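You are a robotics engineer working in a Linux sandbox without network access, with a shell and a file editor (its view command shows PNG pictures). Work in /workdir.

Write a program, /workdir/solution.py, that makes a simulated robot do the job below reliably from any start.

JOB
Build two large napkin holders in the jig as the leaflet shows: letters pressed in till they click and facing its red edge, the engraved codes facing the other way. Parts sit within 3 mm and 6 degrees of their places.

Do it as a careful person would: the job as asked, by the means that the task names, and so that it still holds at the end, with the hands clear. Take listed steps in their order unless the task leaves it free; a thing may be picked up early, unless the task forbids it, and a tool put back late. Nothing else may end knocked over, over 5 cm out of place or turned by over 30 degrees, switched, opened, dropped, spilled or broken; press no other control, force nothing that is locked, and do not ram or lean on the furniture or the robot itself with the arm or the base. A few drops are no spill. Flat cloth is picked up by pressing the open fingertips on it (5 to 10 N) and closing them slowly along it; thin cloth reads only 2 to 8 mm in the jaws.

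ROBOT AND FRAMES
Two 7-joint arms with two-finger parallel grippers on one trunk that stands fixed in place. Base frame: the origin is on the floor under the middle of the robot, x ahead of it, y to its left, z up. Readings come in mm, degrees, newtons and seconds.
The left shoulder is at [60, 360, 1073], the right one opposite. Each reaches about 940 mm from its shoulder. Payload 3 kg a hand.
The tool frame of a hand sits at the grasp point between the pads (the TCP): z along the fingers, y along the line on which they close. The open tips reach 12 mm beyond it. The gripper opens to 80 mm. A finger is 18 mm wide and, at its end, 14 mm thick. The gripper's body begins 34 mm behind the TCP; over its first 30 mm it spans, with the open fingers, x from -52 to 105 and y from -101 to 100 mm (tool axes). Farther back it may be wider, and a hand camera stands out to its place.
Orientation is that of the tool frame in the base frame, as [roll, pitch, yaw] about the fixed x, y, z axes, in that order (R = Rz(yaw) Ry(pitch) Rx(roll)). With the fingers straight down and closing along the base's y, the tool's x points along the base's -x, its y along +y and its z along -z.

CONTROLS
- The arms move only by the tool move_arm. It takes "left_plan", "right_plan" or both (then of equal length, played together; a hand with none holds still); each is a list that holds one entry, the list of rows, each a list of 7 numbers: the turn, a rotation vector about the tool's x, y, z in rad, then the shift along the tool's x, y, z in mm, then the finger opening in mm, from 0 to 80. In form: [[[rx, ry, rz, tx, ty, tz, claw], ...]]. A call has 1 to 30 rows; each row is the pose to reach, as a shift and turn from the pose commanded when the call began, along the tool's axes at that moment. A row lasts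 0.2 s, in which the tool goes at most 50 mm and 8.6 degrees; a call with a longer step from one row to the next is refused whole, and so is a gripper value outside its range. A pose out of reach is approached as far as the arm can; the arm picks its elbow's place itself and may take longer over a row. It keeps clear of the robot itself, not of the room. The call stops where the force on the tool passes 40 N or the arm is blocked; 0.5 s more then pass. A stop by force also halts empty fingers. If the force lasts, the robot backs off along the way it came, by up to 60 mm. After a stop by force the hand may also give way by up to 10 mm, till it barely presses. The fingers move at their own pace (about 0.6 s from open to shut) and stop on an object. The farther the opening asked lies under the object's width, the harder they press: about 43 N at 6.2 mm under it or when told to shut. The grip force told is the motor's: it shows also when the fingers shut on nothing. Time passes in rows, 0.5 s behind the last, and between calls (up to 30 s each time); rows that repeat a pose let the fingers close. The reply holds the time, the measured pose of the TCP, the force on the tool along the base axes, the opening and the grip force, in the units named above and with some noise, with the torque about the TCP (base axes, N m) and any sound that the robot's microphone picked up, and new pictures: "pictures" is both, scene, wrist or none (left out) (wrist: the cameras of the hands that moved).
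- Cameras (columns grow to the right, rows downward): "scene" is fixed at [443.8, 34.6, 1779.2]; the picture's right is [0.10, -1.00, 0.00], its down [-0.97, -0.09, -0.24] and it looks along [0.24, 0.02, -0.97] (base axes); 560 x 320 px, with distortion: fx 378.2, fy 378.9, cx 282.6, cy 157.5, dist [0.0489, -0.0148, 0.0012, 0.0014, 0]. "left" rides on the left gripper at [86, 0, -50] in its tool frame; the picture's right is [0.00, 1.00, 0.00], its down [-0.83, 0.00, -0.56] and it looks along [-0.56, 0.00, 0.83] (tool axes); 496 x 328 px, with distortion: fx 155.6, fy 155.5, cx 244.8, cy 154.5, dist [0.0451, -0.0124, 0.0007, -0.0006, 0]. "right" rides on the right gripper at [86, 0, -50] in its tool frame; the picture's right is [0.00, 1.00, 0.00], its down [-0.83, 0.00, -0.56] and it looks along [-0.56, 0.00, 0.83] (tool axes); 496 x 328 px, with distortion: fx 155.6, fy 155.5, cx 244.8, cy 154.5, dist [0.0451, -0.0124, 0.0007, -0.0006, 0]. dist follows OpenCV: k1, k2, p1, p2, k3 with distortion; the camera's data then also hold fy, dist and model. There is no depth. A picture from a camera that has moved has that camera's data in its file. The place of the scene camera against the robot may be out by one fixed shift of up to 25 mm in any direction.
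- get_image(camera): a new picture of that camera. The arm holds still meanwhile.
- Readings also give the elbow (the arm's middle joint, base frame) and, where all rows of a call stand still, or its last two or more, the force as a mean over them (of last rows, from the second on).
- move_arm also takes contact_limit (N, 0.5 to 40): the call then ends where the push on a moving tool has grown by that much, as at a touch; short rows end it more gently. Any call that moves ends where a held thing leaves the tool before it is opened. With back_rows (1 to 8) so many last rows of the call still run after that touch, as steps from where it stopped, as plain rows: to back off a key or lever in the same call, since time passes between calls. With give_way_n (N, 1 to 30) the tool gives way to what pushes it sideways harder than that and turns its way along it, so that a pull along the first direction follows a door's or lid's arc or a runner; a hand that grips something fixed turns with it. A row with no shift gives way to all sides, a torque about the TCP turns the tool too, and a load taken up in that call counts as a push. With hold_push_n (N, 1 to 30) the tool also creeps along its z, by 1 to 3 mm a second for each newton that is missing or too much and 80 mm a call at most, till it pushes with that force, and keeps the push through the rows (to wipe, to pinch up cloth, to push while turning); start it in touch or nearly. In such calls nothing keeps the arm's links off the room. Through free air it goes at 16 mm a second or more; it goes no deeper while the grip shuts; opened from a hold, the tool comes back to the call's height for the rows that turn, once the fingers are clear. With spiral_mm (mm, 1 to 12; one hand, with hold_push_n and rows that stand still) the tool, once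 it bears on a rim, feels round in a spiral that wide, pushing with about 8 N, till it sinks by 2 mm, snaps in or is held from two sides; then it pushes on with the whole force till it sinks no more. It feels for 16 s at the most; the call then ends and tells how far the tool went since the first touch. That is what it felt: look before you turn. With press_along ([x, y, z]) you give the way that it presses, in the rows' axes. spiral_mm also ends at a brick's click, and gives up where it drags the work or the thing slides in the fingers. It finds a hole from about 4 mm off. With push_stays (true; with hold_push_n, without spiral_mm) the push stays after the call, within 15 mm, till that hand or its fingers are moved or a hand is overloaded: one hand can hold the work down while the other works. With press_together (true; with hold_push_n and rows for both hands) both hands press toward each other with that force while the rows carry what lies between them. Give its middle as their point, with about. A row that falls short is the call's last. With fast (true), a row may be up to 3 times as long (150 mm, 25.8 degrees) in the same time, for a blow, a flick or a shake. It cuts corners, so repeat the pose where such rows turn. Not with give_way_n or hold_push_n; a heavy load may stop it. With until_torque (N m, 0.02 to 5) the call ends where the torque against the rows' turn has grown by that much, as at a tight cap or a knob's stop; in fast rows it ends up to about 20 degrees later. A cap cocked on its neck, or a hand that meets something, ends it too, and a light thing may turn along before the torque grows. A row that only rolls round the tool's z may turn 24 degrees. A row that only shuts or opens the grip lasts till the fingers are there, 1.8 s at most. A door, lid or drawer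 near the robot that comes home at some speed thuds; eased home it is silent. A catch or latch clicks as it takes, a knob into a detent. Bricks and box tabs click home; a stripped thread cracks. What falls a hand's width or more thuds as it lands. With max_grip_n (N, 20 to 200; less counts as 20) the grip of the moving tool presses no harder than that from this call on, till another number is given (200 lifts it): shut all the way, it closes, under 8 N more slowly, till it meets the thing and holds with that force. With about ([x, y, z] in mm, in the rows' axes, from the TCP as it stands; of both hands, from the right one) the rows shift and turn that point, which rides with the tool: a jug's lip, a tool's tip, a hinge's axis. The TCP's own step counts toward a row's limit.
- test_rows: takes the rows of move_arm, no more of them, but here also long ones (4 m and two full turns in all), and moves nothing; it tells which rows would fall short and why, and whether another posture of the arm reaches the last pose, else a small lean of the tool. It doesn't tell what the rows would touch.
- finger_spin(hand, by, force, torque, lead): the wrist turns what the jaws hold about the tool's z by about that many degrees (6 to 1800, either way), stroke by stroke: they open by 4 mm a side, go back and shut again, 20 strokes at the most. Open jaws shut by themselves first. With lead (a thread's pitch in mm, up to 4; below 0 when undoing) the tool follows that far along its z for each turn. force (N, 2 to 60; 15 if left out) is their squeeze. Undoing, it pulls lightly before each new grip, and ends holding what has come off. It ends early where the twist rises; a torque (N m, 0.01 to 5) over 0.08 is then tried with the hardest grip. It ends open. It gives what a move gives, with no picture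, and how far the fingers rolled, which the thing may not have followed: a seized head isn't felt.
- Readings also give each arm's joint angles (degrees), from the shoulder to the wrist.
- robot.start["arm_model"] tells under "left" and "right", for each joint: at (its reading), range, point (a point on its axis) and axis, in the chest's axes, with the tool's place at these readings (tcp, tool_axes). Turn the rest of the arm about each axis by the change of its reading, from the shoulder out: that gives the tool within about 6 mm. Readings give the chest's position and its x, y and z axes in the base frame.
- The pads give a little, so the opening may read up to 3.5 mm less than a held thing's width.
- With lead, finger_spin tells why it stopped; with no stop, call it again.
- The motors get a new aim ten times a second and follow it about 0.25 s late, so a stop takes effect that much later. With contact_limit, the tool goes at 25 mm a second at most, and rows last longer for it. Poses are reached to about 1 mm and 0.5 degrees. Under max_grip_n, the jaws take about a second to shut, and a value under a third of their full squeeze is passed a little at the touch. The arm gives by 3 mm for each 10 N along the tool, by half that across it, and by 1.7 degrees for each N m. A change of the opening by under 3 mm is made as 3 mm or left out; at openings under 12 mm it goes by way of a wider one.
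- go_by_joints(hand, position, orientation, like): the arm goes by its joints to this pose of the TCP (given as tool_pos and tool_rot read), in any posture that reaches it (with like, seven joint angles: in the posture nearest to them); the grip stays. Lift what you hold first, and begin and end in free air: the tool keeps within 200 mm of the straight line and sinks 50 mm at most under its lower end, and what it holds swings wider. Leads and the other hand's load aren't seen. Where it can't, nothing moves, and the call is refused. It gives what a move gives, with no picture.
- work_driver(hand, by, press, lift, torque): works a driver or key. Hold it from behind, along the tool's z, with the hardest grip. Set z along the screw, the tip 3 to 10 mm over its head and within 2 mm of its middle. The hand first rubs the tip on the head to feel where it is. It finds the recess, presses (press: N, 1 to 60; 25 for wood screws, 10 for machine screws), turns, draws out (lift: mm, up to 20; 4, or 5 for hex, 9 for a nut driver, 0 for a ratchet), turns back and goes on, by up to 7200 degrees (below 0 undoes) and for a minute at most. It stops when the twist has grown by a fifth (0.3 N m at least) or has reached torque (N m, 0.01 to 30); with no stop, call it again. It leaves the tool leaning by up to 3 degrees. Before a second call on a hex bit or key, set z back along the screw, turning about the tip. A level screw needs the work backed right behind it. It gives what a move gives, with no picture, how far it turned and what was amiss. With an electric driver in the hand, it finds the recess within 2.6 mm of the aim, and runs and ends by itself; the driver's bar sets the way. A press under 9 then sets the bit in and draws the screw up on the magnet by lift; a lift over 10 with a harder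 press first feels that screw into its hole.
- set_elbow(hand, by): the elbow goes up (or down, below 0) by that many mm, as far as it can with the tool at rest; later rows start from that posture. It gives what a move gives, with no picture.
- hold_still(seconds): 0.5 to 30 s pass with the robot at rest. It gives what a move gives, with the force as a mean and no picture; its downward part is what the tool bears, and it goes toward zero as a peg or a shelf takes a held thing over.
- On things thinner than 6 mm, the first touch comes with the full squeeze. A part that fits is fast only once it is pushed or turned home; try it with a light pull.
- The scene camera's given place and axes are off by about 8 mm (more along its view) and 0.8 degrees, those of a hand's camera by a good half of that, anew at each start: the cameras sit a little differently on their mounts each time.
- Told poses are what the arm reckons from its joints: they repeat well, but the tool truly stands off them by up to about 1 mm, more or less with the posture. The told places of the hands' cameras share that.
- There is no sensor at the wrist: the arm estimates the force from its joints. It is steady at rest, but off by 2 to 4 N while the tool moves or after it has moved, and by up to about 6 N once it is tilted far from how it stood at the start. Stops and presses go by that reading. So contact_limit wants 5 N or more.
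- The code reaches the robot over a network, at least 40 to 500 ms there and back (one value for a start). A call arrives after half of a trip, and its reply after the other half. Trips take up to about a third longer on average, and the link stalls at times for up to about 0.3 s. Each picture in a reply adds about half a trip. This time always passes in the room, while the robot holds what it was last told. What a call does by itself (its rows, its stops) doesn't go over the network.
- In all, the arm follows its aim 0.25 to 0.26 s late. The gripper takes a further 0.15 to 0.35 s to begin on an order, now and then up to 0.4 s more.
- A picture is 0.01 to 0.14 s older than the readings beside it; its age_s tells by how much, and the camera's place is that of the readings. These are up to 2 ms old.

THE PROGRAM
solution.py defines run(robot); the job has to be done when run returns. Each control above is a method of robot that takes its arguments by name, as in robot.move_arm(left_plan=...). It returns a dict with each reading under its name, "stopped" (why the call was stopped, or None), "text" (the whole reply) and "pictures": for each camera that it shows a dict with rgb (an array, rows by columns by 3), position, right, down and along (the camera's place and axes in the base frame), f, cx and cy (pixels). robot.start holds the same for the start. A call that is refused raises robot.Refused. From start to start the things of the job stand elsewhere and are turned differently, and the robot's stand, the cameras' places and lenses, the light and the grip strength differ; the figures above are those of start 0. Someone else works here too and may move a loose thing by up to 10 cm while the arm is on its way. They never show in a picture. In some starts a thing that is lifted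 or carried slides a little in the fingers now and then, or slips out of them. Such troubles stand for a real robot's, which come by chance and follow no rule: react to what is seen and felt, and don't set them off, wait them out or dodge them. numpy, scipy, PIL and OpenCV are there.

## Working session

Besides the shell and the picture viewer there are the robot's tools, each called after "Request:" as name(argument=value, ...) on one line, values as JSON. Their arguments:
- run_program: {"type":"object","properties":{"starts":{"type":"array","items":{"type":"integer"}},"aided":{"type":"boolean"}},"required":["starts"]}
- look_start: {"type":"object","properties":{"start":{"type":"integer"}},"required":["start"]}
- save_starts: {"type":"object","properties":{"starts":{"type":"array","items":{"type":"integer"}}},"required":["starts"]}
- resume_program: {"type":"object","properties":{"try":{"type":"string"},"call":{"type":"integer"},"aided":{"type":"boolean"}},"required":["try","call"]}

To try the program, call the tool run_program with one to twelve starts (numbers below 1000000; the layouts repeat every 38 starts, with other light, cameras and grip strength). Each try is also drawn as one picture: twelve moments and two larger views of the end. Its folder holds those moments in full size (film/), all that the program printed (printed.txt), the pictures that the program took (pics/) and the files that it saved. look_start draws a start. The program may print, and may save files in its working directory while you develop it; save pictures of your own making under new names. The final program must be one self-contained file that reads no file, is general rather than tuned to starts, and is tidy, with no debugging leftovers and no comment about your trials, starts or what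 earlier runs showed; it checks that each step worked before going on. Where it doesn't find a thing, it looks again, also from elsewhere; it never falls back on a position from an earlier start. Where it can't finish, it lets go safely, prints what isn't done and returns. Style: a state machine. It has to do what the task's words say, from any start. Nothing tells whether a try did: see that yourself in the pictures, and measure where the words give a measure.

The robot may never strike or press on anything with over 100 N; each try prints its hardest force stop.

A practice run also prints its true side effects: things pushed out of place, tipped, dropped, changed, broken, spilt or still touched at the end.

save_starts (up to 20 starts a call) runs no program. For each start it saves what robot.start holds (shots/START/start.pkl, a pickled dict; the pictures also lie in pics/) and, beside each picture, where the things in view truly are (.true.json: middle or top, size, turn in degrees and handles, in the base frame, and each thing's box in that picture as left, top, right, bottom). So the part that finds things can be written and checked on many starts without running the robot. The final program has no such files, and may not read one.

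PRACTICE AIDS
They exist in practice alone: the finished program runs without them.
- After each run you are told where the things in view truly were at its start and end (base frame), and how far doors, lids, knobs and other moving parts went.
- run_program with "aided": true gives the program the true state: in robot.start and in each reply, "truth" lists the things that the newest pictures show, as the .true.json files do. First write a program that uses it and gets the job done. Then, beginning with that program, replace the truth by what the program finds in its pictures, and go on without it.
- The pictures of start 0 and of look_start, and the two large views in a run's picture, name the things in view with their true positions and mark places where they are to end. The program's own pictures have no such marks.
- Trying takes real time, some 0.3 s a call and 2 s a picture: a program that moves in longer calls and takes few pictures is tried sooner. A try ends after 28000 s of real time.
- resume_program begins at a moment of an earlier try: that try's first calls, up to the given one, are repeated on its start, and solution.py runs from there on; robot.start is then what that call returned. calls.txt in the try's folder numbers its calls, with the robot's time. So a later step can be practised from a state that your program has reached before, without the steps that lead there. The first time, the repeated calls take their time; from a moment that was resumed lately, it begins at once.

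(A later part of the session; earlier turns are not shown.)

```bash
cd /workdir && ls && wc -l src/*.py && cat src/7_rescue.py
```

```text
__pycache__
clean_090.py
dev
pics
runs
shots
solution.py
src
src_075
src_078
src_079
src_085
src_087
src_088
src_089
src_090
src_old_0030
src_old_0200
start0
v
   186 src/1_geometry.py
   282 src/2_vision.py
   323 src/3_arm.py
   310 src/4_kit.py
   365 src/5_plates.py
   269 src/6_chars.py
   589 src/7_rescue.py
   152 src/8_job.py
  2476 total


# ---------------------------------------------------------------- room for the hands

TIMBER = (                      # on either side: outward, v, width, depth, top
    (95, 0, 190, 104, 0),               # the jig
    (315, -200.5, 116, 40, 5.5),        # the foot's stand
    (315, -110.5, 130, 45, 18),         # the rack
    (315, 22.5, 95, 85, 46))            # the block
FURNITURE = TIMBER + (
    (105, -152, 155, 130, -2),          # the tray
    (650, 0, 380, 600, 100))            # other people's things


def lattice(x, y, z, step):
    """Points on the faces of a box."""
    points = np.array(list(product(*(np.linspace(a, b, int((b - a) / step) + 2) for a, b in (x, y, z)))))
    return points[((points == points[0]) | (points == points[-1])).any(1)]


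@lru_cache
def fingers(narrow, wide):
    """Points on the fingers, wherever they stand between two openings."""
    one = np.vstack([lattice((-9, 9), (narrow / 2, wide / 2 + 14), (-12, 12), 2.5),
                     lattice((-11, 11), (narrow / 2 + 7, wide / 2 + 23), (-22, -14), 4),
                     lattice((-12, 12), (narrow / 2 + 10, wide / 2 + 31), (-34, -24), 4)])
    return np.vstack([one, one * (1, -1, 1)])


HAND = np.vstack([lattice(*sides, 9) for sides in (
    ((-22, 22), (-101, 101), (-50, -34)), ((-31, 31), (-101, 101), (-107, -55)), ((-52, -29), (-17, 17), (-81, -44)),
    ((80, 100), (-12, 12), (-83, -49)), ((30, 111), (-12, 12), (-78, -62)), ((-38, 38), (-38, 38), (-260, -110)))])
WRIST = lattice((-48, 48), (-48, 48), (-48, 48), 9)


def strain(arm, tool):
    """A cost of the pose for the arm, infinite where it is beyond it."""
    if arm.stretch(tool) > LONGEST_STRETCH - 3:
        return np.inf
    *swing, yaw = arm.attitude(tool)
    swing, bend = np.linalg.norm(swing), arm.bend(tool)
    if swing > 66 or bend < -16 or not -30 < yaw < 215:
        return np.inf
    return (swing / 20) ** 2 + max(-yaw, yaw - 170, 0) / 15 + max(8 - bend, 0) / 3


class Relief:
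    """The heights of the furniture and of the parts that lie or stand still, on a grid of 1 mm."""
    CORNER, SIZE = np.array((0, -900)), (1300, 1800)

    def __init__(self, kits, parts):
        self.heights = np.zeros(self.SIZE, np.float32)
        self.add(kits[0].place(0, TABLE_EDGE + 400, TABLE), box(0, 0, 1800, 800))
        self.add(kits[0].place(0, 125, TABLE) @ turn('x', 54), box(0, 160, 560, 320))        # the leaflet
        for kit in kits:
            for outward, v, width, depth, top in FURNITURE:
                self.add(kit.place(outward, v, top), box(0, 0, width, depth))
            for fence in FENCES.outlines:
                self.add(raised(kit.pocket, FENCE_HEIGHT), fence)
            for character in kit.characters:
                u, v, _ = np.subtract(*character.glyph.pins)
                self.add(character.rails @ shift(0, 0, -THICKNESS) @ turn('z', np.degrees(np.arctan2(v, u))), box(0, 0, np.hypot(u, v), 15))
        for part in parts:
            self.add(part.pose, part.shape.outlines[0], part.shape.thickness)
        self.highest, self.lowest = cv2.dilate(self.heights, np.ones((9, 9))), cv2.erode(self.heights, np.ones((17, 17)))

    def add(self, pose, outline, thickness=0.0):
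        faces = [apply(pose, [(u, v, w) for u, v in outline]) for w in (0, -thickness)]
        cells = [np.round(face[:, :2] - self.CORNER).astype(np.int32)[:, ::-1] for face in faces]
        normal, top = pose[:3, 2], np.vstack(faces)[:, 2].max()
        steep = abs(normal[2]) < 0.4
        mask = np.zeros(self.SIZE, np.uint8)
        for polygon in [cv2.convexHull(np.vstack(cells))] if steep else cells:
            cv2.fillPoly(mask, [polygon], 1)
        x, y = np.nonzero(mask)
        if not steep:
            origin = faces[int(normal[2] < 0)][0]
            top = np.minimum(top, origin[2] - (np.c_[x, y] + self.CORNER - origin[:2]) @ normal[:2] / normal[2])
        self.heights[x, y] = np.maximum(self.heights[x, y], top)

    def over(self, points, heights=None):
        """How high the points are over the relief, or over the `highest` or the `lowest` that is near them."""
        cells = np.clip(np.round(points[..., :2] - self.CORNER).astype(int), 0, np.subtract(self.SIZE, 1))
        return points[..., 2] - (self.heights if heights is None else heights)[cells[..., 0], cells[..., 1]]

    def under(self, points):
        """The points of the relief that lie under these."""
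        return points - self.over(points)[..., None] * UP

    def room(self, arm, pose, more=HAND[:0]):
        """How far the hand's body, the wrist and more points of the tool's frame are over the relief."""
        to_shoulder = (arm.shoulder - pose[:3, 3]) @ pose[:3, :3]
        wrist = WRIST + (*88 * unit(to_shoulder[:2]), -207)
        return self.over(apply(pose, np.vstack([HAND, wrist, more])), self.highest).min()

    def go(self, arm, target, least=0.0):
        """Takes the arm up, across and down to the target, as high as its hand and its load need, or at least that high."""
        more = fingers(round(arm.opening), round(arm.opening))
        if arm.load:
            more = np.vstack([more, apply(arm.held, arm.load.body)])
        path = [arm.aim] + arm.sweep(target)
        path = [pose for a, b in zip(path, path[1:]) for pose in line(a, b, 8, 4)]
        pace = {'step': 20, 'angle': 5} if arm.load else {}
        arm.travel(target, max(least, *(pose[2, 3] + 14 - self.room(arm, pose, more) for pose in path)), **pace)

    def viewpoints(self, arm, point, distance, count, normal):
        """Poses from which the arm's camera sees the point: along the normal, and then from different sides."""
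        options = []
        for farther, yaw, tilt, aside in product((1, 1.35, 1.8), (0, 60, 120, 180), range(-25, 46, 10), (-40, -20, 0, 20, 40)):
            pose = arm.facing(shift(*point) @ AHEAD, distance * farther, yaw, tilt, 0, aside)
            ray, effort = apply(pose, arm.camera[:3, 3]) - point, strain(arm, pose)
            if (np.isfinite(effort) and self.over(point + 4 * UP + np.linspace(0.1, 1, 60)[:, None] * ray).min() > 0
                    and self.room(arm, pose, fingers(80, 80)) > 15):
                slant = min(angle_between(ray, normal), angle_between(ray, -normal))
                options.append((pose, ray, yaw, slant + 50 * farther + 3 * effort + abs(aside) / 10))
        chosen = []

        def cost(option):
            _, ray, yaw, own = option
            crowding = sum(max(40 - angle_between(ray, other[1]), 0) for other in chosen)
            return own + 2.5 * crowding + 0.08 * abs(yaw - (chosen[-1][2] if chosen else 0))

        while options and len(chosen) < count:
            chosen.append(min(options, key=cost))
        return [option[0] for option in chosen]


# ---------------------------------------------------------------- finding a part that has gone astray

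RANDOM = np.random.default_rng(0)


def covering(shape, views, maps, point, reach, floor):
    """Poses near the point and above the floor at which the shape's face and walls cover the most evidence in the views."""
    scale = 5 / np.sqrt(shape.half.prod())
    face = shape.template(scale, 0)[0]
    inside = (np.argwhere(face > 0.6) - np.array(face.shape) // 2)[:, ::-1] * (1, -1) / scale
    walls, outward = (a[::len(a) // 20, :2] for a in (shape.points, np.cross(UP, shape.tangents)))
    spots, n, m = np.vstack([inside, walls + outward * 0.6 / scale, walls]), len(inside), len(walls)

    def score(turns, middles):
        axes = turns.as_matrix()
        points = spots @ axes[..., :2].swapaxes(1, 2) + middles[:, None]
        total = 0.1 * np.minimum(points[:, :n, 2].min(1) - floor, 0)
        for view, (faces, bodies) in zip(views, maps):
            eye = np.einsum('nij,ni->nj', axes, unit(view.pose[:3, 3] - middles))
            evidence = view.sample(faces, points[:, :-m] + (axes[..., 2] * np.sign(eye[:, 2:]) * shape.thickness / 2)[:, None])
            total += np.abs(eye[:, 2]) * (evidence[:, :n].mean(1) - 0.3 * np.maximum(evidence[:, n:], 0).mean(1))
            showing = np.maximum(eye[:, :2] @ outward.T, 0) * 0.5 * scale * shape.thickness
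            for w in (-0.3, 0.3):
                total += (showing * view.sample(bodies, points[:, -m:] + w * shape.thickness * axes[:, None, :, 2])).mean(1) / 2
        return total

    turns, middles = Rotation.random(20000, random_state=RANDOM), point + RANDOM.uniform(-1, 1, (20000, 3)) * (reach, reach, 0.6 * reach)
    scores = score(turns, middles)
    for count, size in zip(np.geomspace(1500, 80, 70).astype(int), np.geomspace(1, 0.08, 70)):
        best = np.argsort(-scores)[:count]
        turns, middles, scores = turns[best], middles[best], scores[best]
        new = Rotation.from_rotvec(RANDOM.normal(0, 0.25 * size, (count, 3))) * turns, middles + RANDOM.normal(0, 0.7 * size / scale, (count, 3))
        gains = score(*new)
        better = (gains > scores)[:, None]
        turns = Rotation.from_quat(np.where(better, new[0].as_quat(), turns.as_quat()))
        middles, scores = np.where(better, new[1], middles), np.maximum(gains, scores)
    poses = []
    for k in np.argsort(-scores):
        pose = from_vector(np.r_[turns[k].as_rotvec(degrees=True), middles[k]]) @ shift(0, 0, shape.thickness / 2)
        if scores[k] > 0.05 and all(gap(pose, other)[1] > 20 or gap(pose, other)[0] > shape.half.min() for other in poses):
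            poses.append(pose)
    return poses[:4]


class Search:
    """Finds the pose of a part, whichever way it lies."""

    def __init__(self, part, kits, others):
        self.part, self.kits, self.others = part, kits, others
        self.relief = Relief(kits, others)
        self.size, self.guesses = part.shape.half.max(), []
        self.timber = [apply(kit.place(outward, v, 0), lattice((-width / 2, width / 2), (-depth / 2, depth / 2), (TABLE, top), 15))
                       for kit in kits for outward, v, width, depth, top in TIMBER]

    def run(self):
        """Examines the leads till one is sure, or else takes the likeliest. The longer the part is sought, the less has to do."""
        for point in self.leads():
            if self.examine(point):
                break
            self.part.sought.append(point)
        certainty, pose = max(self.guesses, key=lambda guess: guess[0], default=(0, None))
        if certainty < max(0.5 - 0.005 * len(self.part.sought), 0.35):
            raise Failed('it was not found')
        self.part.pose, self.part.sought = pose, []

    def look_at(self, point, distance, count, normal=UP):
        kit = min(self.kits, key=lambda kit: np.linalg.norm(point - kit.arm.shoulder))
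        kit.helper.park()
        views = []
        for pose in self.relief.viewpoints(kit.arm, point, distance, count, normal):
            with suppress(Failed):
                if kit.arm.reaches(pose):
                    self.relief.go(kit.arm, pose, kit.jig[2, 3] + 25 + 2 * self.size)
                    kit.arm.grip(80)
                    views.append(kit.arm.look().balanced())
                    views[-1].relief = self.relief
        return views

    def evidence(self, view, lenient=False):
        """Maps of the colour of the parts' faces, and of that or their walls': 1 for it, -1 for others, and 0 where a known
        part or the timber may explain it. `lenient` is for a face that has taken on the colour of the timber around it."""
        red, yellow, light = view.hues()
        face = np.min([(yellow - 0.1) / 0.2, (yellow - (1.15 if lenient else 1.55) * red) / 0.12, light / 0.07 - 1, (red + 0.05) / 0.06], 0)
        wall = np.min([(red + yellow - 0.2) / 0.15, (yellow - 0.2 * red) / 0.08, red / 0.1, light / 0.025 - 1], 0)
        timber = view.silhouette(self.timber) / np.float32(2)
        face, wall = face - timber * (not lenient), np.minimum(wall, 1 - timber)
        unknown = 1 - view.silhouette(apply(part.pose, part.body) for part in self.others)
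        return [np.minimum(np.clip(2 * colour - 1, -1, 1), unknown) * view.free for colour in (face, np.maximum(face, wall))]

    def leads(self):
        """Points at which the part may lie: where it was left, then what shows near there, then on the whole table."""
        last = self.part.pose[:3, 3]
        if self.relief.over(last) < 20:
            yield last
        u, v = np.meshgrid(np.arange(-430, 431, 3), np.arange(TABLE_EDGE + 15, 130, 3))
        ground = self.relief.under(apply(self.kits[0].jig, np.dstack([u, v, 0 * u]))) + 6 * UP
        worth = np.exp(-np.linalg.norm((ground - last)[..., :2], axis=2) / 250)
        for point in self.part.sought:
            worth[np.linalg.norm((ground - point)[..., :2], axis=2) < self.size] /= 2
        near = apply(inv(self.kits[0].jig), last)
        spots = [self.kits[0].jig @ shift(near[0] + u, np.clip(near[1], -200, -80), 0) for u in (-50, 50)]
        everywhere = [kit.place(outward, v, 0) for kit in self.kits for outward, v in ((100, -160), (100, 10), (280, -40), (280, -190))]
        found = np.zeros(worth.shape, np.float32)
        for places in (spots, everywhere):
            for view in [view for place in places for view in self.look_at(place[:3, 3], 210, 2)]:
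                found += view.sample(np.maximum(self.evidence(view), 0).mean(0), ground) * ~view.screened(ground)
            for _ in range(4):
                merit = np.sqrt(cv2.GaussianBlur(found, (0, 0), self.size / 6)) * worth
                peak = np.unravel_index(merit.argmax(), merit.shape)
                note('lead', apply(inv(self.kits[0].jig), ground[peak]), merit[peak])
                worth *= np.linalg.norm((ground - ground[peak])[..., :2], axis=2) > self.size + 12
                yield ground[peak]
            if places is spots:
                yield from self.landings()

    def landings(self):
        """Where a small part that was dropped on its edge may still stand on it, which hardly shows from above."""
        last, normal = self.part.pose[:3, 3], self.part.pose[:3, 2]
        for way in (0, -1.5, 1.5) if abs(normal[2]) < 0.5 and self.size < 40 else ():
            yield self.relief.under(last + 8 * normal + way * self.size * np.cross(UP, normal)) + 10 * UP

    def examine(self, point):
        """Looks closely at a point, and again from where the part's face shows. True if the part is surely there."""
        part, views, best = self.part, [], 0
        normal = part.pose[:3, 2] if np.linalg.norm((point - part.pose[:3, 3])[:2]) < 25 else UP
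        for _ in range(2):
            views += self.look_at(point, 85 + 1.4 * self.size, 3, normal)
            fit, certainty = self.identify(views, point)
            note('examine', part.name, desc(inv(part.home) @ fit.pose) if fit else '', max(certainty, 0.0), fit and len(fit.marks))
< truncated lines 287-380 >
...   note('move', grasp.arm.side, grasp.width, grasp.cost, move.cost, grasp.arm.attitude(grasp.tool)[[0, 1, 3]].round(), grasp.arm.attitude(move.tool)[[0, 1, 3]].round(), desc(inv(self.part.kit.jig) @ move.target).round(), move.entry)
        self.pick_up(grasp)
        if move.entry:
            self.measure_hold(grasp.arm)
            self.relief.go(grasp.arm, raised(move.tool, 25))
        else:
            self.lay_down(grasp.arm, move.target)

    def put_aside(self, arm):
        """Lays down the part that the arm holds: as well as can be, or else straight under the hand."""
        self.make_way(arm)
        if arm.turned_up:
            arm.swing(raised(placed(AHEAD, arm.aim[:3, 3]), 60), up=False)
        move, pose = self.choose([Grasp(0, arm, arm.aim, arm.held, arm.opening)]), arm.aim @ arm.held
        self.lay_down(arm, move.target if move else raised(pose, -self.relief.over(apply(pose, self.part.body)).min()))

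    # ------------------------------------------------------------ planning

    def grasps(self, lying, higher=0.0, tilts=range(-56, 57, 8)):
        """The ways to grip the part from above where it is lying. The more has gone wrong, the more chance has a say."""
        part, found = self.part, []
        for arm, (site, width, cost) in product(self.arms, part.sites()):
            site = inv(lying) @ raised(lying @ site, higher)
            pose = lying @ site
            centre, axis = pose[:3, 3], pose[:3, 0]
            slope = np.clip(90 - angle_between(axis, UP), -part.give, part.give)
            gripped = placed(from_vector(np.r_[-slope * unit(np.cross(axis, UP)), 0, 0, 0]) @ pose, centre)
            for y, tilt in product((gripped[:3, 0], -gripped[:3, 0]), tilts):
                frame, down = shift(*centre), unit(y * y[2] - UP)
                frame[:3, :3] = np.c_[np.cross(y, down), y, down]
                frame = frame @ turn('y', tilt)
                effort = cost + higher + abs(slope) / 4 + strain(arm, frame @ shift(0, 0, -12)) + RANDOM.normal(0, max(part.failures + part.moves / 2 - 3, 0))
                effort += 10 * sum(gap(miss, frame)[0] < 20 and abs(miss[:3, 1] @ y) > 0.92 for miss in part.misses)
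                for aside in (0, -3, 3, -6, 6) if np.isfinite(effort) else ():
                    grasp = Grasp(effort + abs(aside) / 3, arm, frame @ shift(aside, 0, -9), gripped @ inv(site), width)
                    found += [grasp] * self.fits(grasp, gripped)
        return found

    def high_grasps(self):
        """More ways to grip the part: above its middle, if it stands on its edge."""
        pose = self.part.pose
        shares = (0, 0.12, 0.24) if abs(pose[2, 2]) < 0.6 else (0,)
        return [grasp for share in shares for grasp in self.grasps(pose, share * np.ptp(apply(pose, self.part.body)[:, 2]), range(-58, 59, 4))]

    def fits(self, grasp, site):
        """Raises the grasp out of what the part lies on, and rates it. True if the pads then hold the part."""
        grasp.tool = raised(grasp.tool, max(-0.4 - self.relief.over(apply(grasp.tool, grasp.fingers)).min(), 0))
        grasp.held = inv(grasp.tool) @ grasp.held
        x, _, z = apply(inv(grasp.tool) @ site, list(product((0,), (-2.2, 0, 2.2), np.linspace(-2.2, 2.2, 5)))).T
        covered = ((np.abs(x) < 9) & (z < 11.6)).mean()
        x, y, z = apply(grasp.held, self.part.body).T
        under_fingers = (np.abs(x) < 10) & (z < 13) & (np.abs(np.abs(y) - grasp.width / 2 - 12) < 9)
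        if covered < 0.35 or (under_fingers | (np.abs(x) < 30) & (z < -30)).any():
            return False
        room = self.relief.room(grasp.arm, grasp.tool)
        tight = self.relief.over(apply(grasp.tool, fingers(round(grasp.width + 11), round(grasp.width + 15)))).min() < -2
        grasp.cost += 22 * (1 - covered) ** 1.5 + max(15 - room, 0) / 3 + 4 * tight
        return bool(room > 3 and np.isfinite(strain(grasp.arm, grasp.tool)))

    def placing(self, grasp, target, cost, entry=False):
        """The move to the target, if there is room for it, as a list."""
        move = Move(grasp.cost + cost, grasp, target, entry)
        move.cost += strain(grasp.arm, move.tool)
        if not np.isfinite(move.cost):
            return []
        drop = max(-self.relief.over(apply(move.tool, grasp.fingers)).min(), 0)
        move.target = raised(target, drop)
        room = self.relief.room(grasp.arm, move.tool)
        move.cost += 3 * drop + max(15 - room, 0) / 3
        return [move] if drop < 2.5 and room > 3 else []

    def finishing(self, grasps):
        """The moves that take the part to a home or to an entry."""
        part, moves = self.part, []
        for grasp in grasps:
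            for home in part.homes():
                moves += self.placing(grasp, home, 2 * (grasp.arm is part.helper) + 10 * (home[2, 2] < 0))
            for target, cost in part.entries(grasp):
                moves += self.placing(grasp, target, cost, True)
        return moves

    def outlook(self, pose):
        """The cost of finishing from that pose, up to a limit. Only so many poses are worked out."""
        known = [cost for other, cost in self.outlooks if (np.array(gap(other, pose)) < (10, 20)).all()]
        if known or len(self.outlooks) > 15:
            return min(known + [40])
        self.outlooks.append((pose, min([move.cost for move in self.finishing(self.grasps(pose))] + [40])))
        return self.outlooks[-1][1]

    def benching(self, grasp, orientation, cost, best):
        """The moves that let the part go in that orientation, where it is free to fall flat on a bench.
        Those that may cost less than the `best` so far are rated by what they lead to."""
        part, moves = self.part, []
        flat = aligned(orientation, 2, UP if orientation[2, 2] > -0.17 else -UP)
        pivot = part.body[apply(orientation, part.body)[:, 2].argmin()]
        for bench, awkward in self.benches:
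            lying = placed(flat, bench)
            heights = self.relief.under(apply(lying, part.body))[:, 2] - bench[2]
            if heights.max() < part.shape.half.max() / 8 and heights.min() > -100:
                target = shift(*apply(lying, pivot) - apply(orientation, pivot)) @ orientation
                target, lying = (raised(pose, -self.relief.over(apply(pose, part.body)).min()) for pose in (target, lying))
                distance, degrees = gap(part.pose, target)
                for move in self.placing(grasp, target, cost + awkward + distance / 60 + 25 * (distance < 40 and degrees < 30) - 10):
                    move.cost += self.outlook(lying if abs(orientation[2, 2]) > 0.16 else target) if move.cost < best else 40
                    moves.append(move)
        return moves

    def choose(self, grasps):
        """The cheapest move with one of these grasps that the joints allow, or None."""
        part, tried = self.part, Counter()
        moves = [move for move in self.finishing(grasps) if not (move.entry and part.status is Status.HELD)]
        hands = {arm: np.array([AHEAD @ arm.hand(*angles) for angles in LAYING_ANGLES]) for arm in self.arms}
        left = np.reshape([part.remaining(hands[grasp.arm] @ grasp.held) for grasp in grasps], (-1, len(LAYING_ANGLES)))
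        least = left + np.reshape([grasp.cost for grasp in grasps], (-1, 1)) + (LAYING_ANGLES[:, 1:] ** 2).sum(1) / 20 ** 2
        for g, k in zip(*np.unravel_index(np.argsort(least, None), least.shape)):
            grasp, best = grasps[g], min([move.cost for move in moves] + [200])
            if np.isinf(least[g, k]) or len(moves) > (60 if least[g, k] > best else 1000):
                break
            tried[grasp.arm, k] += 1
            if tried[grasp.arm, k] < 6:
                moves += self.benching(grasp, hands[grasp.arm][k] @ grasp.held, left[g, k], best)
        moves.sort(key=lambda move: move.cost)
        moves = moves[:10] + moves[10::len(moves) // 20 + 1]
        return next((move for move in moves if move.grasp.arm.reaches(raised(move.grasp.tool, 50), move.grasp.tool, move.tool)), None)

    # ------------------------------------------------------------ doing

    def make_way(self, arm):
        (self.part.helper if arm is self.part.arm else self.part.arm).stand_off()

    def leeway(self, arm, pose):
        """How far the hand can go down from this pose with its fingers shut."""
        return min(self.relief.room(arm, pose) - 1, self.relief.over(apply(pose, fingers(0, 2))).min() + 0.5)

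    def prospect(self, way):
        """The cost of gripping the part once it is pushed that way."""
        lying = shift(*way) @ self.part.pose
        lying = raised(lying, -max(self.relief.over(apply(lying, self.part.body)).min(), 0))
        return min([grasp.cost for grasp in self.grasps(lying)] + [60 + gap(lying, self.part.kit.place(0, -170, 0))[0] / 20 - np.linalg.norm(way) / 4])

    def drags(self):
        """The ways to drag the part with the fingertips on top of it: a cost, the arm, its pose and the way."""
        part, found = self.part, []
        body, level = apply(part.pose, part.body), abs(part.pose[2, 2])
        crest = np.r_[body[body[:, 2] >= np.percentile(body[:, 2], 70), :2].mean(0), body[:, 2].max()]
        face = apply(part.pose, [(*(0.75 * part.shape.half * way), -part.shape.thickness * (part.pose[2, 2] < 0)) for way in AROUND[:9]])
        if self.wide:
            tops = face if level > 0.8 else [crest]
        else:
            tops = [crest, *face] if level > 0.5 else [crest]

        def effort(arm, pose):
            cost = strain(arm, pose)
            return cost + np.linalg.norm(apply(pose, (0, 0, 12)) - body.mean(0)) / part.shape.half.max() if np.isfinite(cost) and self.leeway(arm, pose) > 0 else np.inf

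        holds = [(arm, shift(*top) @ AHEAD @ turn('z', arm.sign * yaw) @ arm.pinch(0, 0, 0, tilt))
                 for arm, top, yaw, tilt in product(self.arms, tops, range(-20, 211, 10), range(-40, 57, 4))]
        efforts = [effort(*hold) for hold in holds]
        holds = [holds[k] for k in np.argsort(efforts)[:400] if np.isfinite(efforts[k])]
        for distance, angle in product((25, 50, 90) if self.wide else (12, 25, 45), range(0, 360, 30)) if holds else ():
            way = apply(turn('z', angle + RANDOM.uniform(-15, 15) * (part.moves > 2)), (distance, 0, 0))
            clearances = [self.relief.over(body + k * way).min() for k in np.linspace(0, 1, 10)]
            if min(clearances) > min(clearances[0], 0) - 2.5 and clearances[-1] < 20:
                hold = next((hold for hold in holds if all(np.isfinite(effort(hold[0], shift(*k * way) @ hold[1])) for k in (0.5, 1))), None)
                if hold:
                    found.append((self.prospect(way) + effort(*hold) + distance / 10, *hold, way))
        return found

    def sweeps(self):
        """The ways to push the part away from the foot of a plate with the flank of the fingers, in the form of `drags`."""
        body, found = apply(self.part.pose, self.part.body), []
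        for side, toward in product((-1, 1), (8, 20)):
            way = apply(AHEAD, (-36 * side, -toward, 0))
            prospect = self.prospect(way) + RANDOM.normal(0, self.part.moves)
            for arm, yaw, tilt, back in product(self.arms, (-10, 0, 10), range(36, 57, 4), range(-4, 21, 2)):
                pose = shift(*body.mean(0)) @ AHEAD @ turn('z', yaw) @ arm.pinch(side * (self.part.shape.half.max() + 18), -back, 0, tilt)
                pose = raised(pose, -min(self.leeway(arm, shift(*k * way) @ pose) for k in (0, 0.3, 0.6, 1)))
                x, _, z = apply(inv(shift(*0.15 * way) @ pose), body).T
                covered = ((np.abs(x) < 8.5) & (z < 11.5)).mean()
                if covered > 0.05:
                    found.append((prospect + strain(arm, pose) + 30 * (1 - covered), arm, pose, way))
        return [sweep for sweep in found if np.isfinite(sweep[0])]

    def nudge(self):
        """Pushes the part with the shut fingertips to where there is room to grip it. They follow it down as it slides."""
        for _, arm, pose, way in sorted(self.drags() or self.sweeps(), key=lambda push: push[0])[:20]:
            if arm.reaches(raised(pose, 50), pose, shift(*way) @ pose):
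                note('nudge', arm.side, arm.attitude(pose)[[0, 1, 3]].round(), way.round(), _)
                self.make_way(arm)
                arm.grip(0)
                self.relief.go(arm, raised(pose, 12))
                arm.settle(raised(pose, 5), 0.6)
                arm.lean(pose)
                count = int(np.linalg.norm(way) / 6) + 1
                for step in [0 * way] * 3 + [way / count] * count:
                    pose = shift(*step) @ raised(pose, max((arm.pose - pose)[2, 3] - 2, -self.leeway(arm, shift(*step) @ pose)))
                    arm.lean(pose, 3, contact_limit=20)
                    note('drag', (arm.pose - pose)[:3, 3], arm.force)
                    if arm.stopped:
                        break
                self.part.pose = shift(*way) @ self.part.pose
                return arm.move(raised(arm.aim, 30))
        raise Failed('there is no room to grip it')

    def pick_up(self, grasp):
        """Grips the part and lifts it. The grasp counts as missed till then."""
        arm, part, above = grasp.arm, self.part, raised(grasp.tool, 3)
        part.misses.append(grasp.tool)
        self.make_way(arm)
        arm.grip(min(grasp.width + 11, 80))
        self.relief.go(arm, raised(above, 20))
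        arm.settle(raised(above, 12), 0.5)
        if not arm.play(line(arm.aim, above, 4), contact_limit=15):
            raise Failed('there was no room for the fingers')
        arm.wobble(above)
        note('above', to_vector(inv(above) @ arm.pose))
        if (arm.lean(raised(above, -3.6), contact_limit=25) - grasp.tool)[2, 3] > 3.5:
            raise Failed('the fingers did not get down beside it')
        note('beside', (arm.pose - grasp.tool)[:3, 3], arm.force)
        arm.seize(part, grasp.tool @ grasp.held, grasp.width, 0.25 * grasp.width)
        if not arm.play(line(arm.aim, raised(arm.aim, 16), 4), contact_limit=20):
            arm.release(arm.opening + 11, Status.LOST)
            raise Failed('it did not come free')
        part.misses.pop()

    def measure_hold(self, arm):
        fit = Fit(self.part.shape, [arm.look()], arm.pose @ arm.held, (3, 4, 8, 3, 3, 0.6), 6)
        note('in hand', to_vector(inv(arm.pose @ arm.held) @ fit.pose), fit.share)
        if fit.share > 0.7:
            arm.held = inv(arm.pose) @ fit.pose

    def lay_down(self, arm, target):
        self.relief.go(arm, raised(target, 14) @ inv(arm.held))
        self.measure_hold(arm)
        above = raised(target, 9) @ inv(arm.held)
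        arm.settle(above, 0.4)
        arm.lean(raised(arm.aim, -9), 1, contact_limit=20)
        note('laid', (arm.pose - above)[2, 3] + 9, arm.force)
        arm.release(arm.opening + 12, Status.LOST)
        arm.move(raised(arm.aim, 35), step=8)
```

```bash
cd /workdir && cat src/8_job.py && cat dev/final.py dev/mk.sh dev/ed.py
```

```text
# ---------------------------------------------------------------- the job

class State(Enum):
    SURVEY = auto()             # find the jig, the cameras' mounts and the pockets
    CHOOSE = auto()             # decide which part is next
    SEARCH = auto()             # look for a part that has gone astray
    RESTOCK = auto()            # move it toward its home
    FIND = auto()               # look at the part at its home
    TAKE = auto()
    INSTALL = auto()
    RECOVER = auto()            # get clear after a step has failed
    INSPECT = auto()            # see that the plates stand upright
    FINISH = auto()
    DONE = auto()


MOST_FAILURES, MOST_MOVES = 12, 20              # for one part


class Job:
    def __init__(self, robot):
        self.robot = robot
        self.arms = [Arm(robot, 'left'), Arm(robot, 'right')]
        self.kits, self.parts, self.faults = [], [], []
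        self.part = self.failed_in = None
        self.failures = 0

    def run(self, state=State.SURVEY):
        while state is not State.DONE:
            checkpoint(self, state)  # note
            try:
                state = getattr(self, state.name.lower())()
            except (Failed, ValueError, self.robot.Refused) as trouble:
                note('FAILED', state.name, self.part.name if self.part else '', trouble)
                print(f'{state.name.lower()} ({self.part.name if self.part else "the job"}): {trouble}')
                state = self.after_failure(state)
        self.report()

    def after_failure(self, state):
        self.failed_in = state
        if state is State.FINISH:
            return State.DONE
        if self.part:
            self.part.failures += 1
            return State.RECOVER if self.part.failures < MOST_FAILURES + 4 else State.FINISH
        self.failures += 1
        return state if self.failures < 3 else State.FINISH

    def survey(self):
        park(self.arms)
        for arm in self.arms:
            arm.grip(80)
        jig = find_jig(self.arms[0])
        self.kits = left, right = [Kit(*arms, jig) for arms in (self.arms, self.arms[::-1])]
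        for kit in self.kits:
            kit.helper.park()
            kit.calibrate()
            kit.measure_pocket()
        left.list_parts(right)
        right.list_parts(left)
        self.parts = [left.foot, right.foot, left.front, right.front, *left.characters, *right.characters, left.rear, right.rear]
        return State.CHOOSE

    def choose(self):
        """Parts that have gone astray come first. One that keeps failing waits till the others have made room."""
        astray = [part for part in self.parts if part.status in (Status.ASTRAY, Status.LOST)]
        ready = [part for part in self.parts if part.status is Status.WAITING and part.due]
        self.part = min(astray + ready, key=lambda part: part.failures // 5, default=None)
        return State.SEARCH if self.part in astray else State.FIND if self.part else State.INSPECT

    def others(self):
        """The other parts, where their places are known."""
        return [part for part in self.parts if part is not self.part and part.status in (Status.WAITING, Status.ASTRAY, Status.FITTED)]

    def search(self):
        part = self.part
        park(self.arms)
        part.status = Status.LOST
        part.recheck()
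        if part.status is Status.LOST:
            Search(part, self.kits, self.others()).run()
            part.classify()
        if part.status is Status.ASTRAY and part.moves >= MOST_MOVES:
            part.status = Status.LEFT
        return State.RESTOCK if part.status is Status.ASTRAY else State.CHOOSE

    def restock(self):
        self.part.moves += 1
        Restock(self.part, self.kits, self.others()).run()
        return State.INSTALL if self.part.status is Status.HELD else State.SEARCH

    def find(self):
        self.part.find()
        return State.TAKE

    def take(self):
        self.part.take()
        return State.INSTALL

    def install(self):
        self.part.install()
        return State.CHOOSE

    def recover(self):
        part = self.part
        part.back_off()
        again = self.failed_in is State.INSTALL and part.failures % part.tries_per_grip and part.failures < MOST_FAILURES
        for arm in self.arms:
            if arm.load and again:
                return State.INSTALL
            if arm.load:
                Restock(part, self.kits, self.others()).put_aside(arm)
        if part.failures >= MOST_FAILURES and part.status is not Status.FITTED:
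            part.status = Status.LEFT
        park(self.arms)
        return State.CHOOSE

    def inspect(self):
        for kit in self.kits:
            plates = [plate for plate in (kit.front, kit.rear) if plate.status is Status.FITTED]
            for attempt in range(3 if plates else 0):
                view = kit.overhead()
                self.faults += [f'the {plate.name} is not seen in its slots' for plate in plates if not plate.stands(view)]
                plates = [plate for plate in plates if abs(plate.lean(plate.pose)) > (2.4 if attempt else 1.6)]
                if not plates:
                    break
                for plate in plates:
                    if attempt < 2:
                        plate.straighten()
                    else:
                        self.faults.append(f'the {plate.name} leans')
        return State.FINISH

    def finish(self):
        for arm in self.arms:
            if arm.load:
                self.part = arm.load
                Restock(self.part, self.kits, self.others()).put_aside(arm)
        park(self.arms)
        return State.DONE

    def report(self):
        faults = [f'the {part.name} is not fitted' for part in self.parts if part.status is not Status.FITTED] + self.faults
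        if not self.parts:
            faults.append('nothing was built')
        print('Not done: ' + '; '.join(faults) if faults else 'Both napkin holders are built.')


def run(robot):
    Job(robot).run()
"""final.py [out]: the clean program from src"""
import glob,re,sys,ast
s=''.join(open(f).read() for f in sorted(glob.glob('/workdir/src/[1-9]_*.py')))
s='\n'.join(l for l in s.split('\n') if not re.search(r'\bnote\(|# note$',l))
s=s.replace('except self.robot.Refused as e:','except self.robot.Refused:')
ast.parse(s)
open(sys.argv[1] if len(sys.argv)>1 else '/workdir/solution.py','w').write(s)
# unused names
tree=ast.parse(s)
for fn in ast.walk(tree):
    if isinstance(fn,ast.FunctionDef):
        st={n.id for n in ast.walk(fn) if isinstance(n,ast.Name) and isinstance(n.ctx,ast.Store)}; ld={n.id for n in ast.walk(fn) if isinstance(n,ast.Name) and isinstance(n.ctx,ast.Load)}
        un=st-ld-{'_'}
        if un: print('unused in',fn.name,un)
        ua={a.arg for a in fn.args.args}-ld-{'self','_'}
        if ua: print('unused arg in',fn.name,ua)
names=re.findall(r'^\s*(?:def|class) (\w+)',s,re.M)+re.findall(r'^([A-Z_]+)\b',s,re.M)
for n in set(names):
    if len(re.findall(r'\b'+n+r'\b',s))<2: print('once:',n)
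import builtins
defined={n.id for n in ast.walk(tree) if isinstance(n,ast.Name) and isinstance(n.ctx,ast.Store)}|{n.name for n in ast.walk(tree) if isinstance(n,(ast.FunctionDef,ast.ClassDef))}|{a.arg for n in ast.walk(tree) if isinstance(n,ast.arguments) for a in n.args+n.kwonlyargs+[x for x in (n.vararg,n.kwarg) if x]}|{(a.asname or a.name) for n in ast.walk(tree) if isinstance(n,(ast.Import,ast.ImportFrom)) for a in n.names}|set(dir(builtins))|{n.name for n in ast.walk(tree) if isinstance(n,ast.ExceptHandler)}
print('undefined:',{n.id for n in ast.walk(tree) if isinstance(n,ast.Name)}-defined, 'lines',s.count('\n'),'longest',max(map(len,s.split('\n'))))
#!/bin/bash
# mk.sh [files] : solution.py from src + debug + files
cd /workdir; cat src/[1-9]_*.py dev/dbg.py "$@" > solution.py; python3 -m py_compile solution.py && echo ok
def sub(f,a,b):
    f='/workdir/src/'+[x for x in __import__('os').listdir('/workdir/src') if x.startswith(str(f))][0] if isinstance(f,int) else f
    s=open(f).read(); assert s.count(a)==1,(f,a[:60],s.count(a)); open(f,'w').write(s.replace(a,b))
def between(f,a,z,b):
    """replace from a up to (not including) z"""
    f='/workdir/src/'+[x for x in __import__('os').listdir('/workdir/src') if x.startswith(str(f))][0]
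    s=open(f).read(); assert s.count(a)==1,(f,a[:60],s.count(a)); i=s.index(a); j=s.index(z,i+len(a)) if z else len(s); open(f,'w').write(s[:i]+b+s[j:])
```

```bash
cd /workdir && sed -n 280,385p src/7_rescue.py
```

```text
        def merit(fit):
            sunk = max(-1.5 - self.relief.over(apply(fit.pose, part.body), self.relief.lowest).min(), 0)
            return fit.share + 0.01 * fit.holes + part.signs(fit.pose, views) - 0.03 * sunk - gap(fit.pose, part.home)[1] / 1e4

        by_timber = self.size < 40 and cdist([point], np.vstack(self.timber)).min() < 25
        poses = [pose for these in [maps] + [[self.evidence(view, True) for view in views]] * int(by_timber)
                 for pose in covering(shape, views, these, point, 10 + self.size / 2, self.kits[0].jig[2, 3] + TABLE)]
        poses += [part.pose] * np.allclose(point, part.pose[:3, 3])
        if not poses or not views:
            return None, 0
        pose = max(map(fitted, poses), key=lambda fit: fit.share).pose
        fit = max((fitted(pose @ side @ turn('z', angle)) for side in (np.eye(4), shape.flip) for angle in (0, 180)), key=merit)
        inner = apply(fit.pose, [shape.points - 1.2 * np.cross(UP, shape.tangents) - w * UP for w in (0.8, shape.thickness - 0.8)])
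        colours = np.concatenate([view.sample(bodies, inner)[~view.screened(inner)] for view, (_, bodies) in zip(views, maps)])
        return fit, fit.share + 0.4 * colours.sum() / max(len(colours), len(views) * len(shape.points)) - 0.2


# ---------------------------------------------------------------- taking it back

BENCHES = (                     # free places on either side: outward, v and a cost of gripping there
    (219, -224, 0), (105, -242, 2), (0, -222, 3), (219, -170, 7), (315, 15, 9), (105, -152, 16), (95, -10, 18))
WIDE_BENCHES = (                # those for plates and feet
    (222, -224, 0), (315, -200.5, 0), (315, 15, 5), (105, -152, 0), (0, -152, 0), (95, -10, 5))
LAYING_ANGLES = np.array(list(product(range(0, 181, 45), range(-56, 65, 4), (0, -20, 20))))


@dataclass
class Grasp:
    """The tool's pose, the part's pose in its frame and the width between the fingers."""
    cost: float
    arm: Arm
    tool: np.ndarray
    held: np.ndarray
    width: float

    @property
    def fingers(self):
        return fingers(round(self.width + 2), round(self.width + 11))


@dataclass
class Move:
    """A grasp and the pose to which it takes the part. At an `entry` the part stays in the hand."""
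    cost: float
    grasp: Grasp
    target: np.ndarray
    entry: bool

    @property
    def tool(self):
        return self.target @ inv(self.grasp.held)


class Restock:
    """Takes a part to its home or its seat, or else to a bench on which it then lies better."""

    def __init__(self, part, kits, others):
        self.part, self.arms, self.relief = part, (part.arm, part.helper), Relief(kits, others)
        self.wide, self.outlooks = part.shape.half.max() > 40, []
        loose = np.vstack([np.zeros(3)] + [apply(other.pose, other.body) for other in others if other.status is not Status.FITTED])
        benches = [(self.relief.under(kit.place(outward, v, 0)[:3, 3]), cost) for kit in kits for outward, v, cost in (WIDE_BENCHES if self.wide else BENCHES)]
        self.benches = [(bench, cost) for bench, cost in benches if np.linalg.norm((loose - bench)[:, :2], axis=1).min() > part.shape.half.min() + 5]

    def run(self):
        """Makes the best move that the joints allow."""
        park(self.arms)
        move = self.choose(self.grasps(self.part.pose)) or self.choose(self.high_grasps())
        if not move:
            return self.nudge()
        grasp = move.grasp
        note('move', grasp.arm.side, grasp.width, grasp.cost, move.cost, grasp.arm.attitude(grasp.tool)[[0, 1, 3]].round(), grasp.arm.attitude(move.tool)[[0, 1, 3]].round(), desc(inv(self.part.kit.jig) @ move.target).round(), move.entry)
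        self.pick_up(grasp)
        if move.entry:
            self.measure_hold(grasp.arm)
            self.relief.go(grasp.arm, raised(move.tool, 25))
        else:
            self.lay_down(grasp.arm, move.target)

    def put_aside(self, arm):
        """Lays down the part that the arm holds: as well as can be, or else straight under the hand."""
        self.make_way(arm)
        if arm.turned_up:
            arm.swing(raised(placed(AHEAD, arm.aim[:3, 3]), 60), up=False)
        move, pose = self.choose([Grasp(0, arm, arm.aim, arm.held, arm.opening)]), arm.aim @ arm.held
        self.lay_down(arm, move.target if move else raised(pose, -self.relief.over(apply(pose, self.part.body)).min()))

    # ------------------------------------------------------------ planning

    def grasps(self, lying, higher=0.0, tilts=range(-56, 57, 8)):
        """The ways to grip the part from above where it is lying. The more has gone wrong, the more chance has a say."""
        part, found = self.part, []
        for arm, (site, width, cost) in product(self.arms, part.sites()):
            site = inv(lying) @ raised(lying @ site, higher)
            pose = lying @ site
            centre, axis = pose[:3, 3], pose[:3, 0]
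            slope = np.clip(90 - angle_between(axis, UP), -part.give, part.give)
            gripped = placed(from_vector(np.r_[-slope * unit(np.cross(axis, UP)), 0, 0, 0]) @ pose, centre)
            for y, tilt in product((gripped[:3, 0], -gripped[:3, 0]), tilts):
                frame, down = shift(*centre), unit(y * y[2] - UP)
                frame[:3, :3] = np.c_[np.cross(y, down), y, down]
                frame = frame @ turn('y', tilt)
                effort = cost + higher + abs(slope) / 4 + strain(arm, frame @ shift(0, 0, -12)) + RANDOM.normal(0, max(part.failures + part.moves / 2 - 3, 0))
                effort += 10 * sum(gap(miss, frame)[0] < 20 and abs(miss[:3, 1] @ y) > 0.92 for miss in part.misses)
                for aside in (0, -3, 3, -6, 6) if np.isfinite(effort) else ():
                    grasp = Grasp(effort + abs(aside) / 3, arm, frame @ shift(aside, 0, -9), gripped @ inv(site), width)
                    found += [grasp] * self.fits(grasp, gripped)
```

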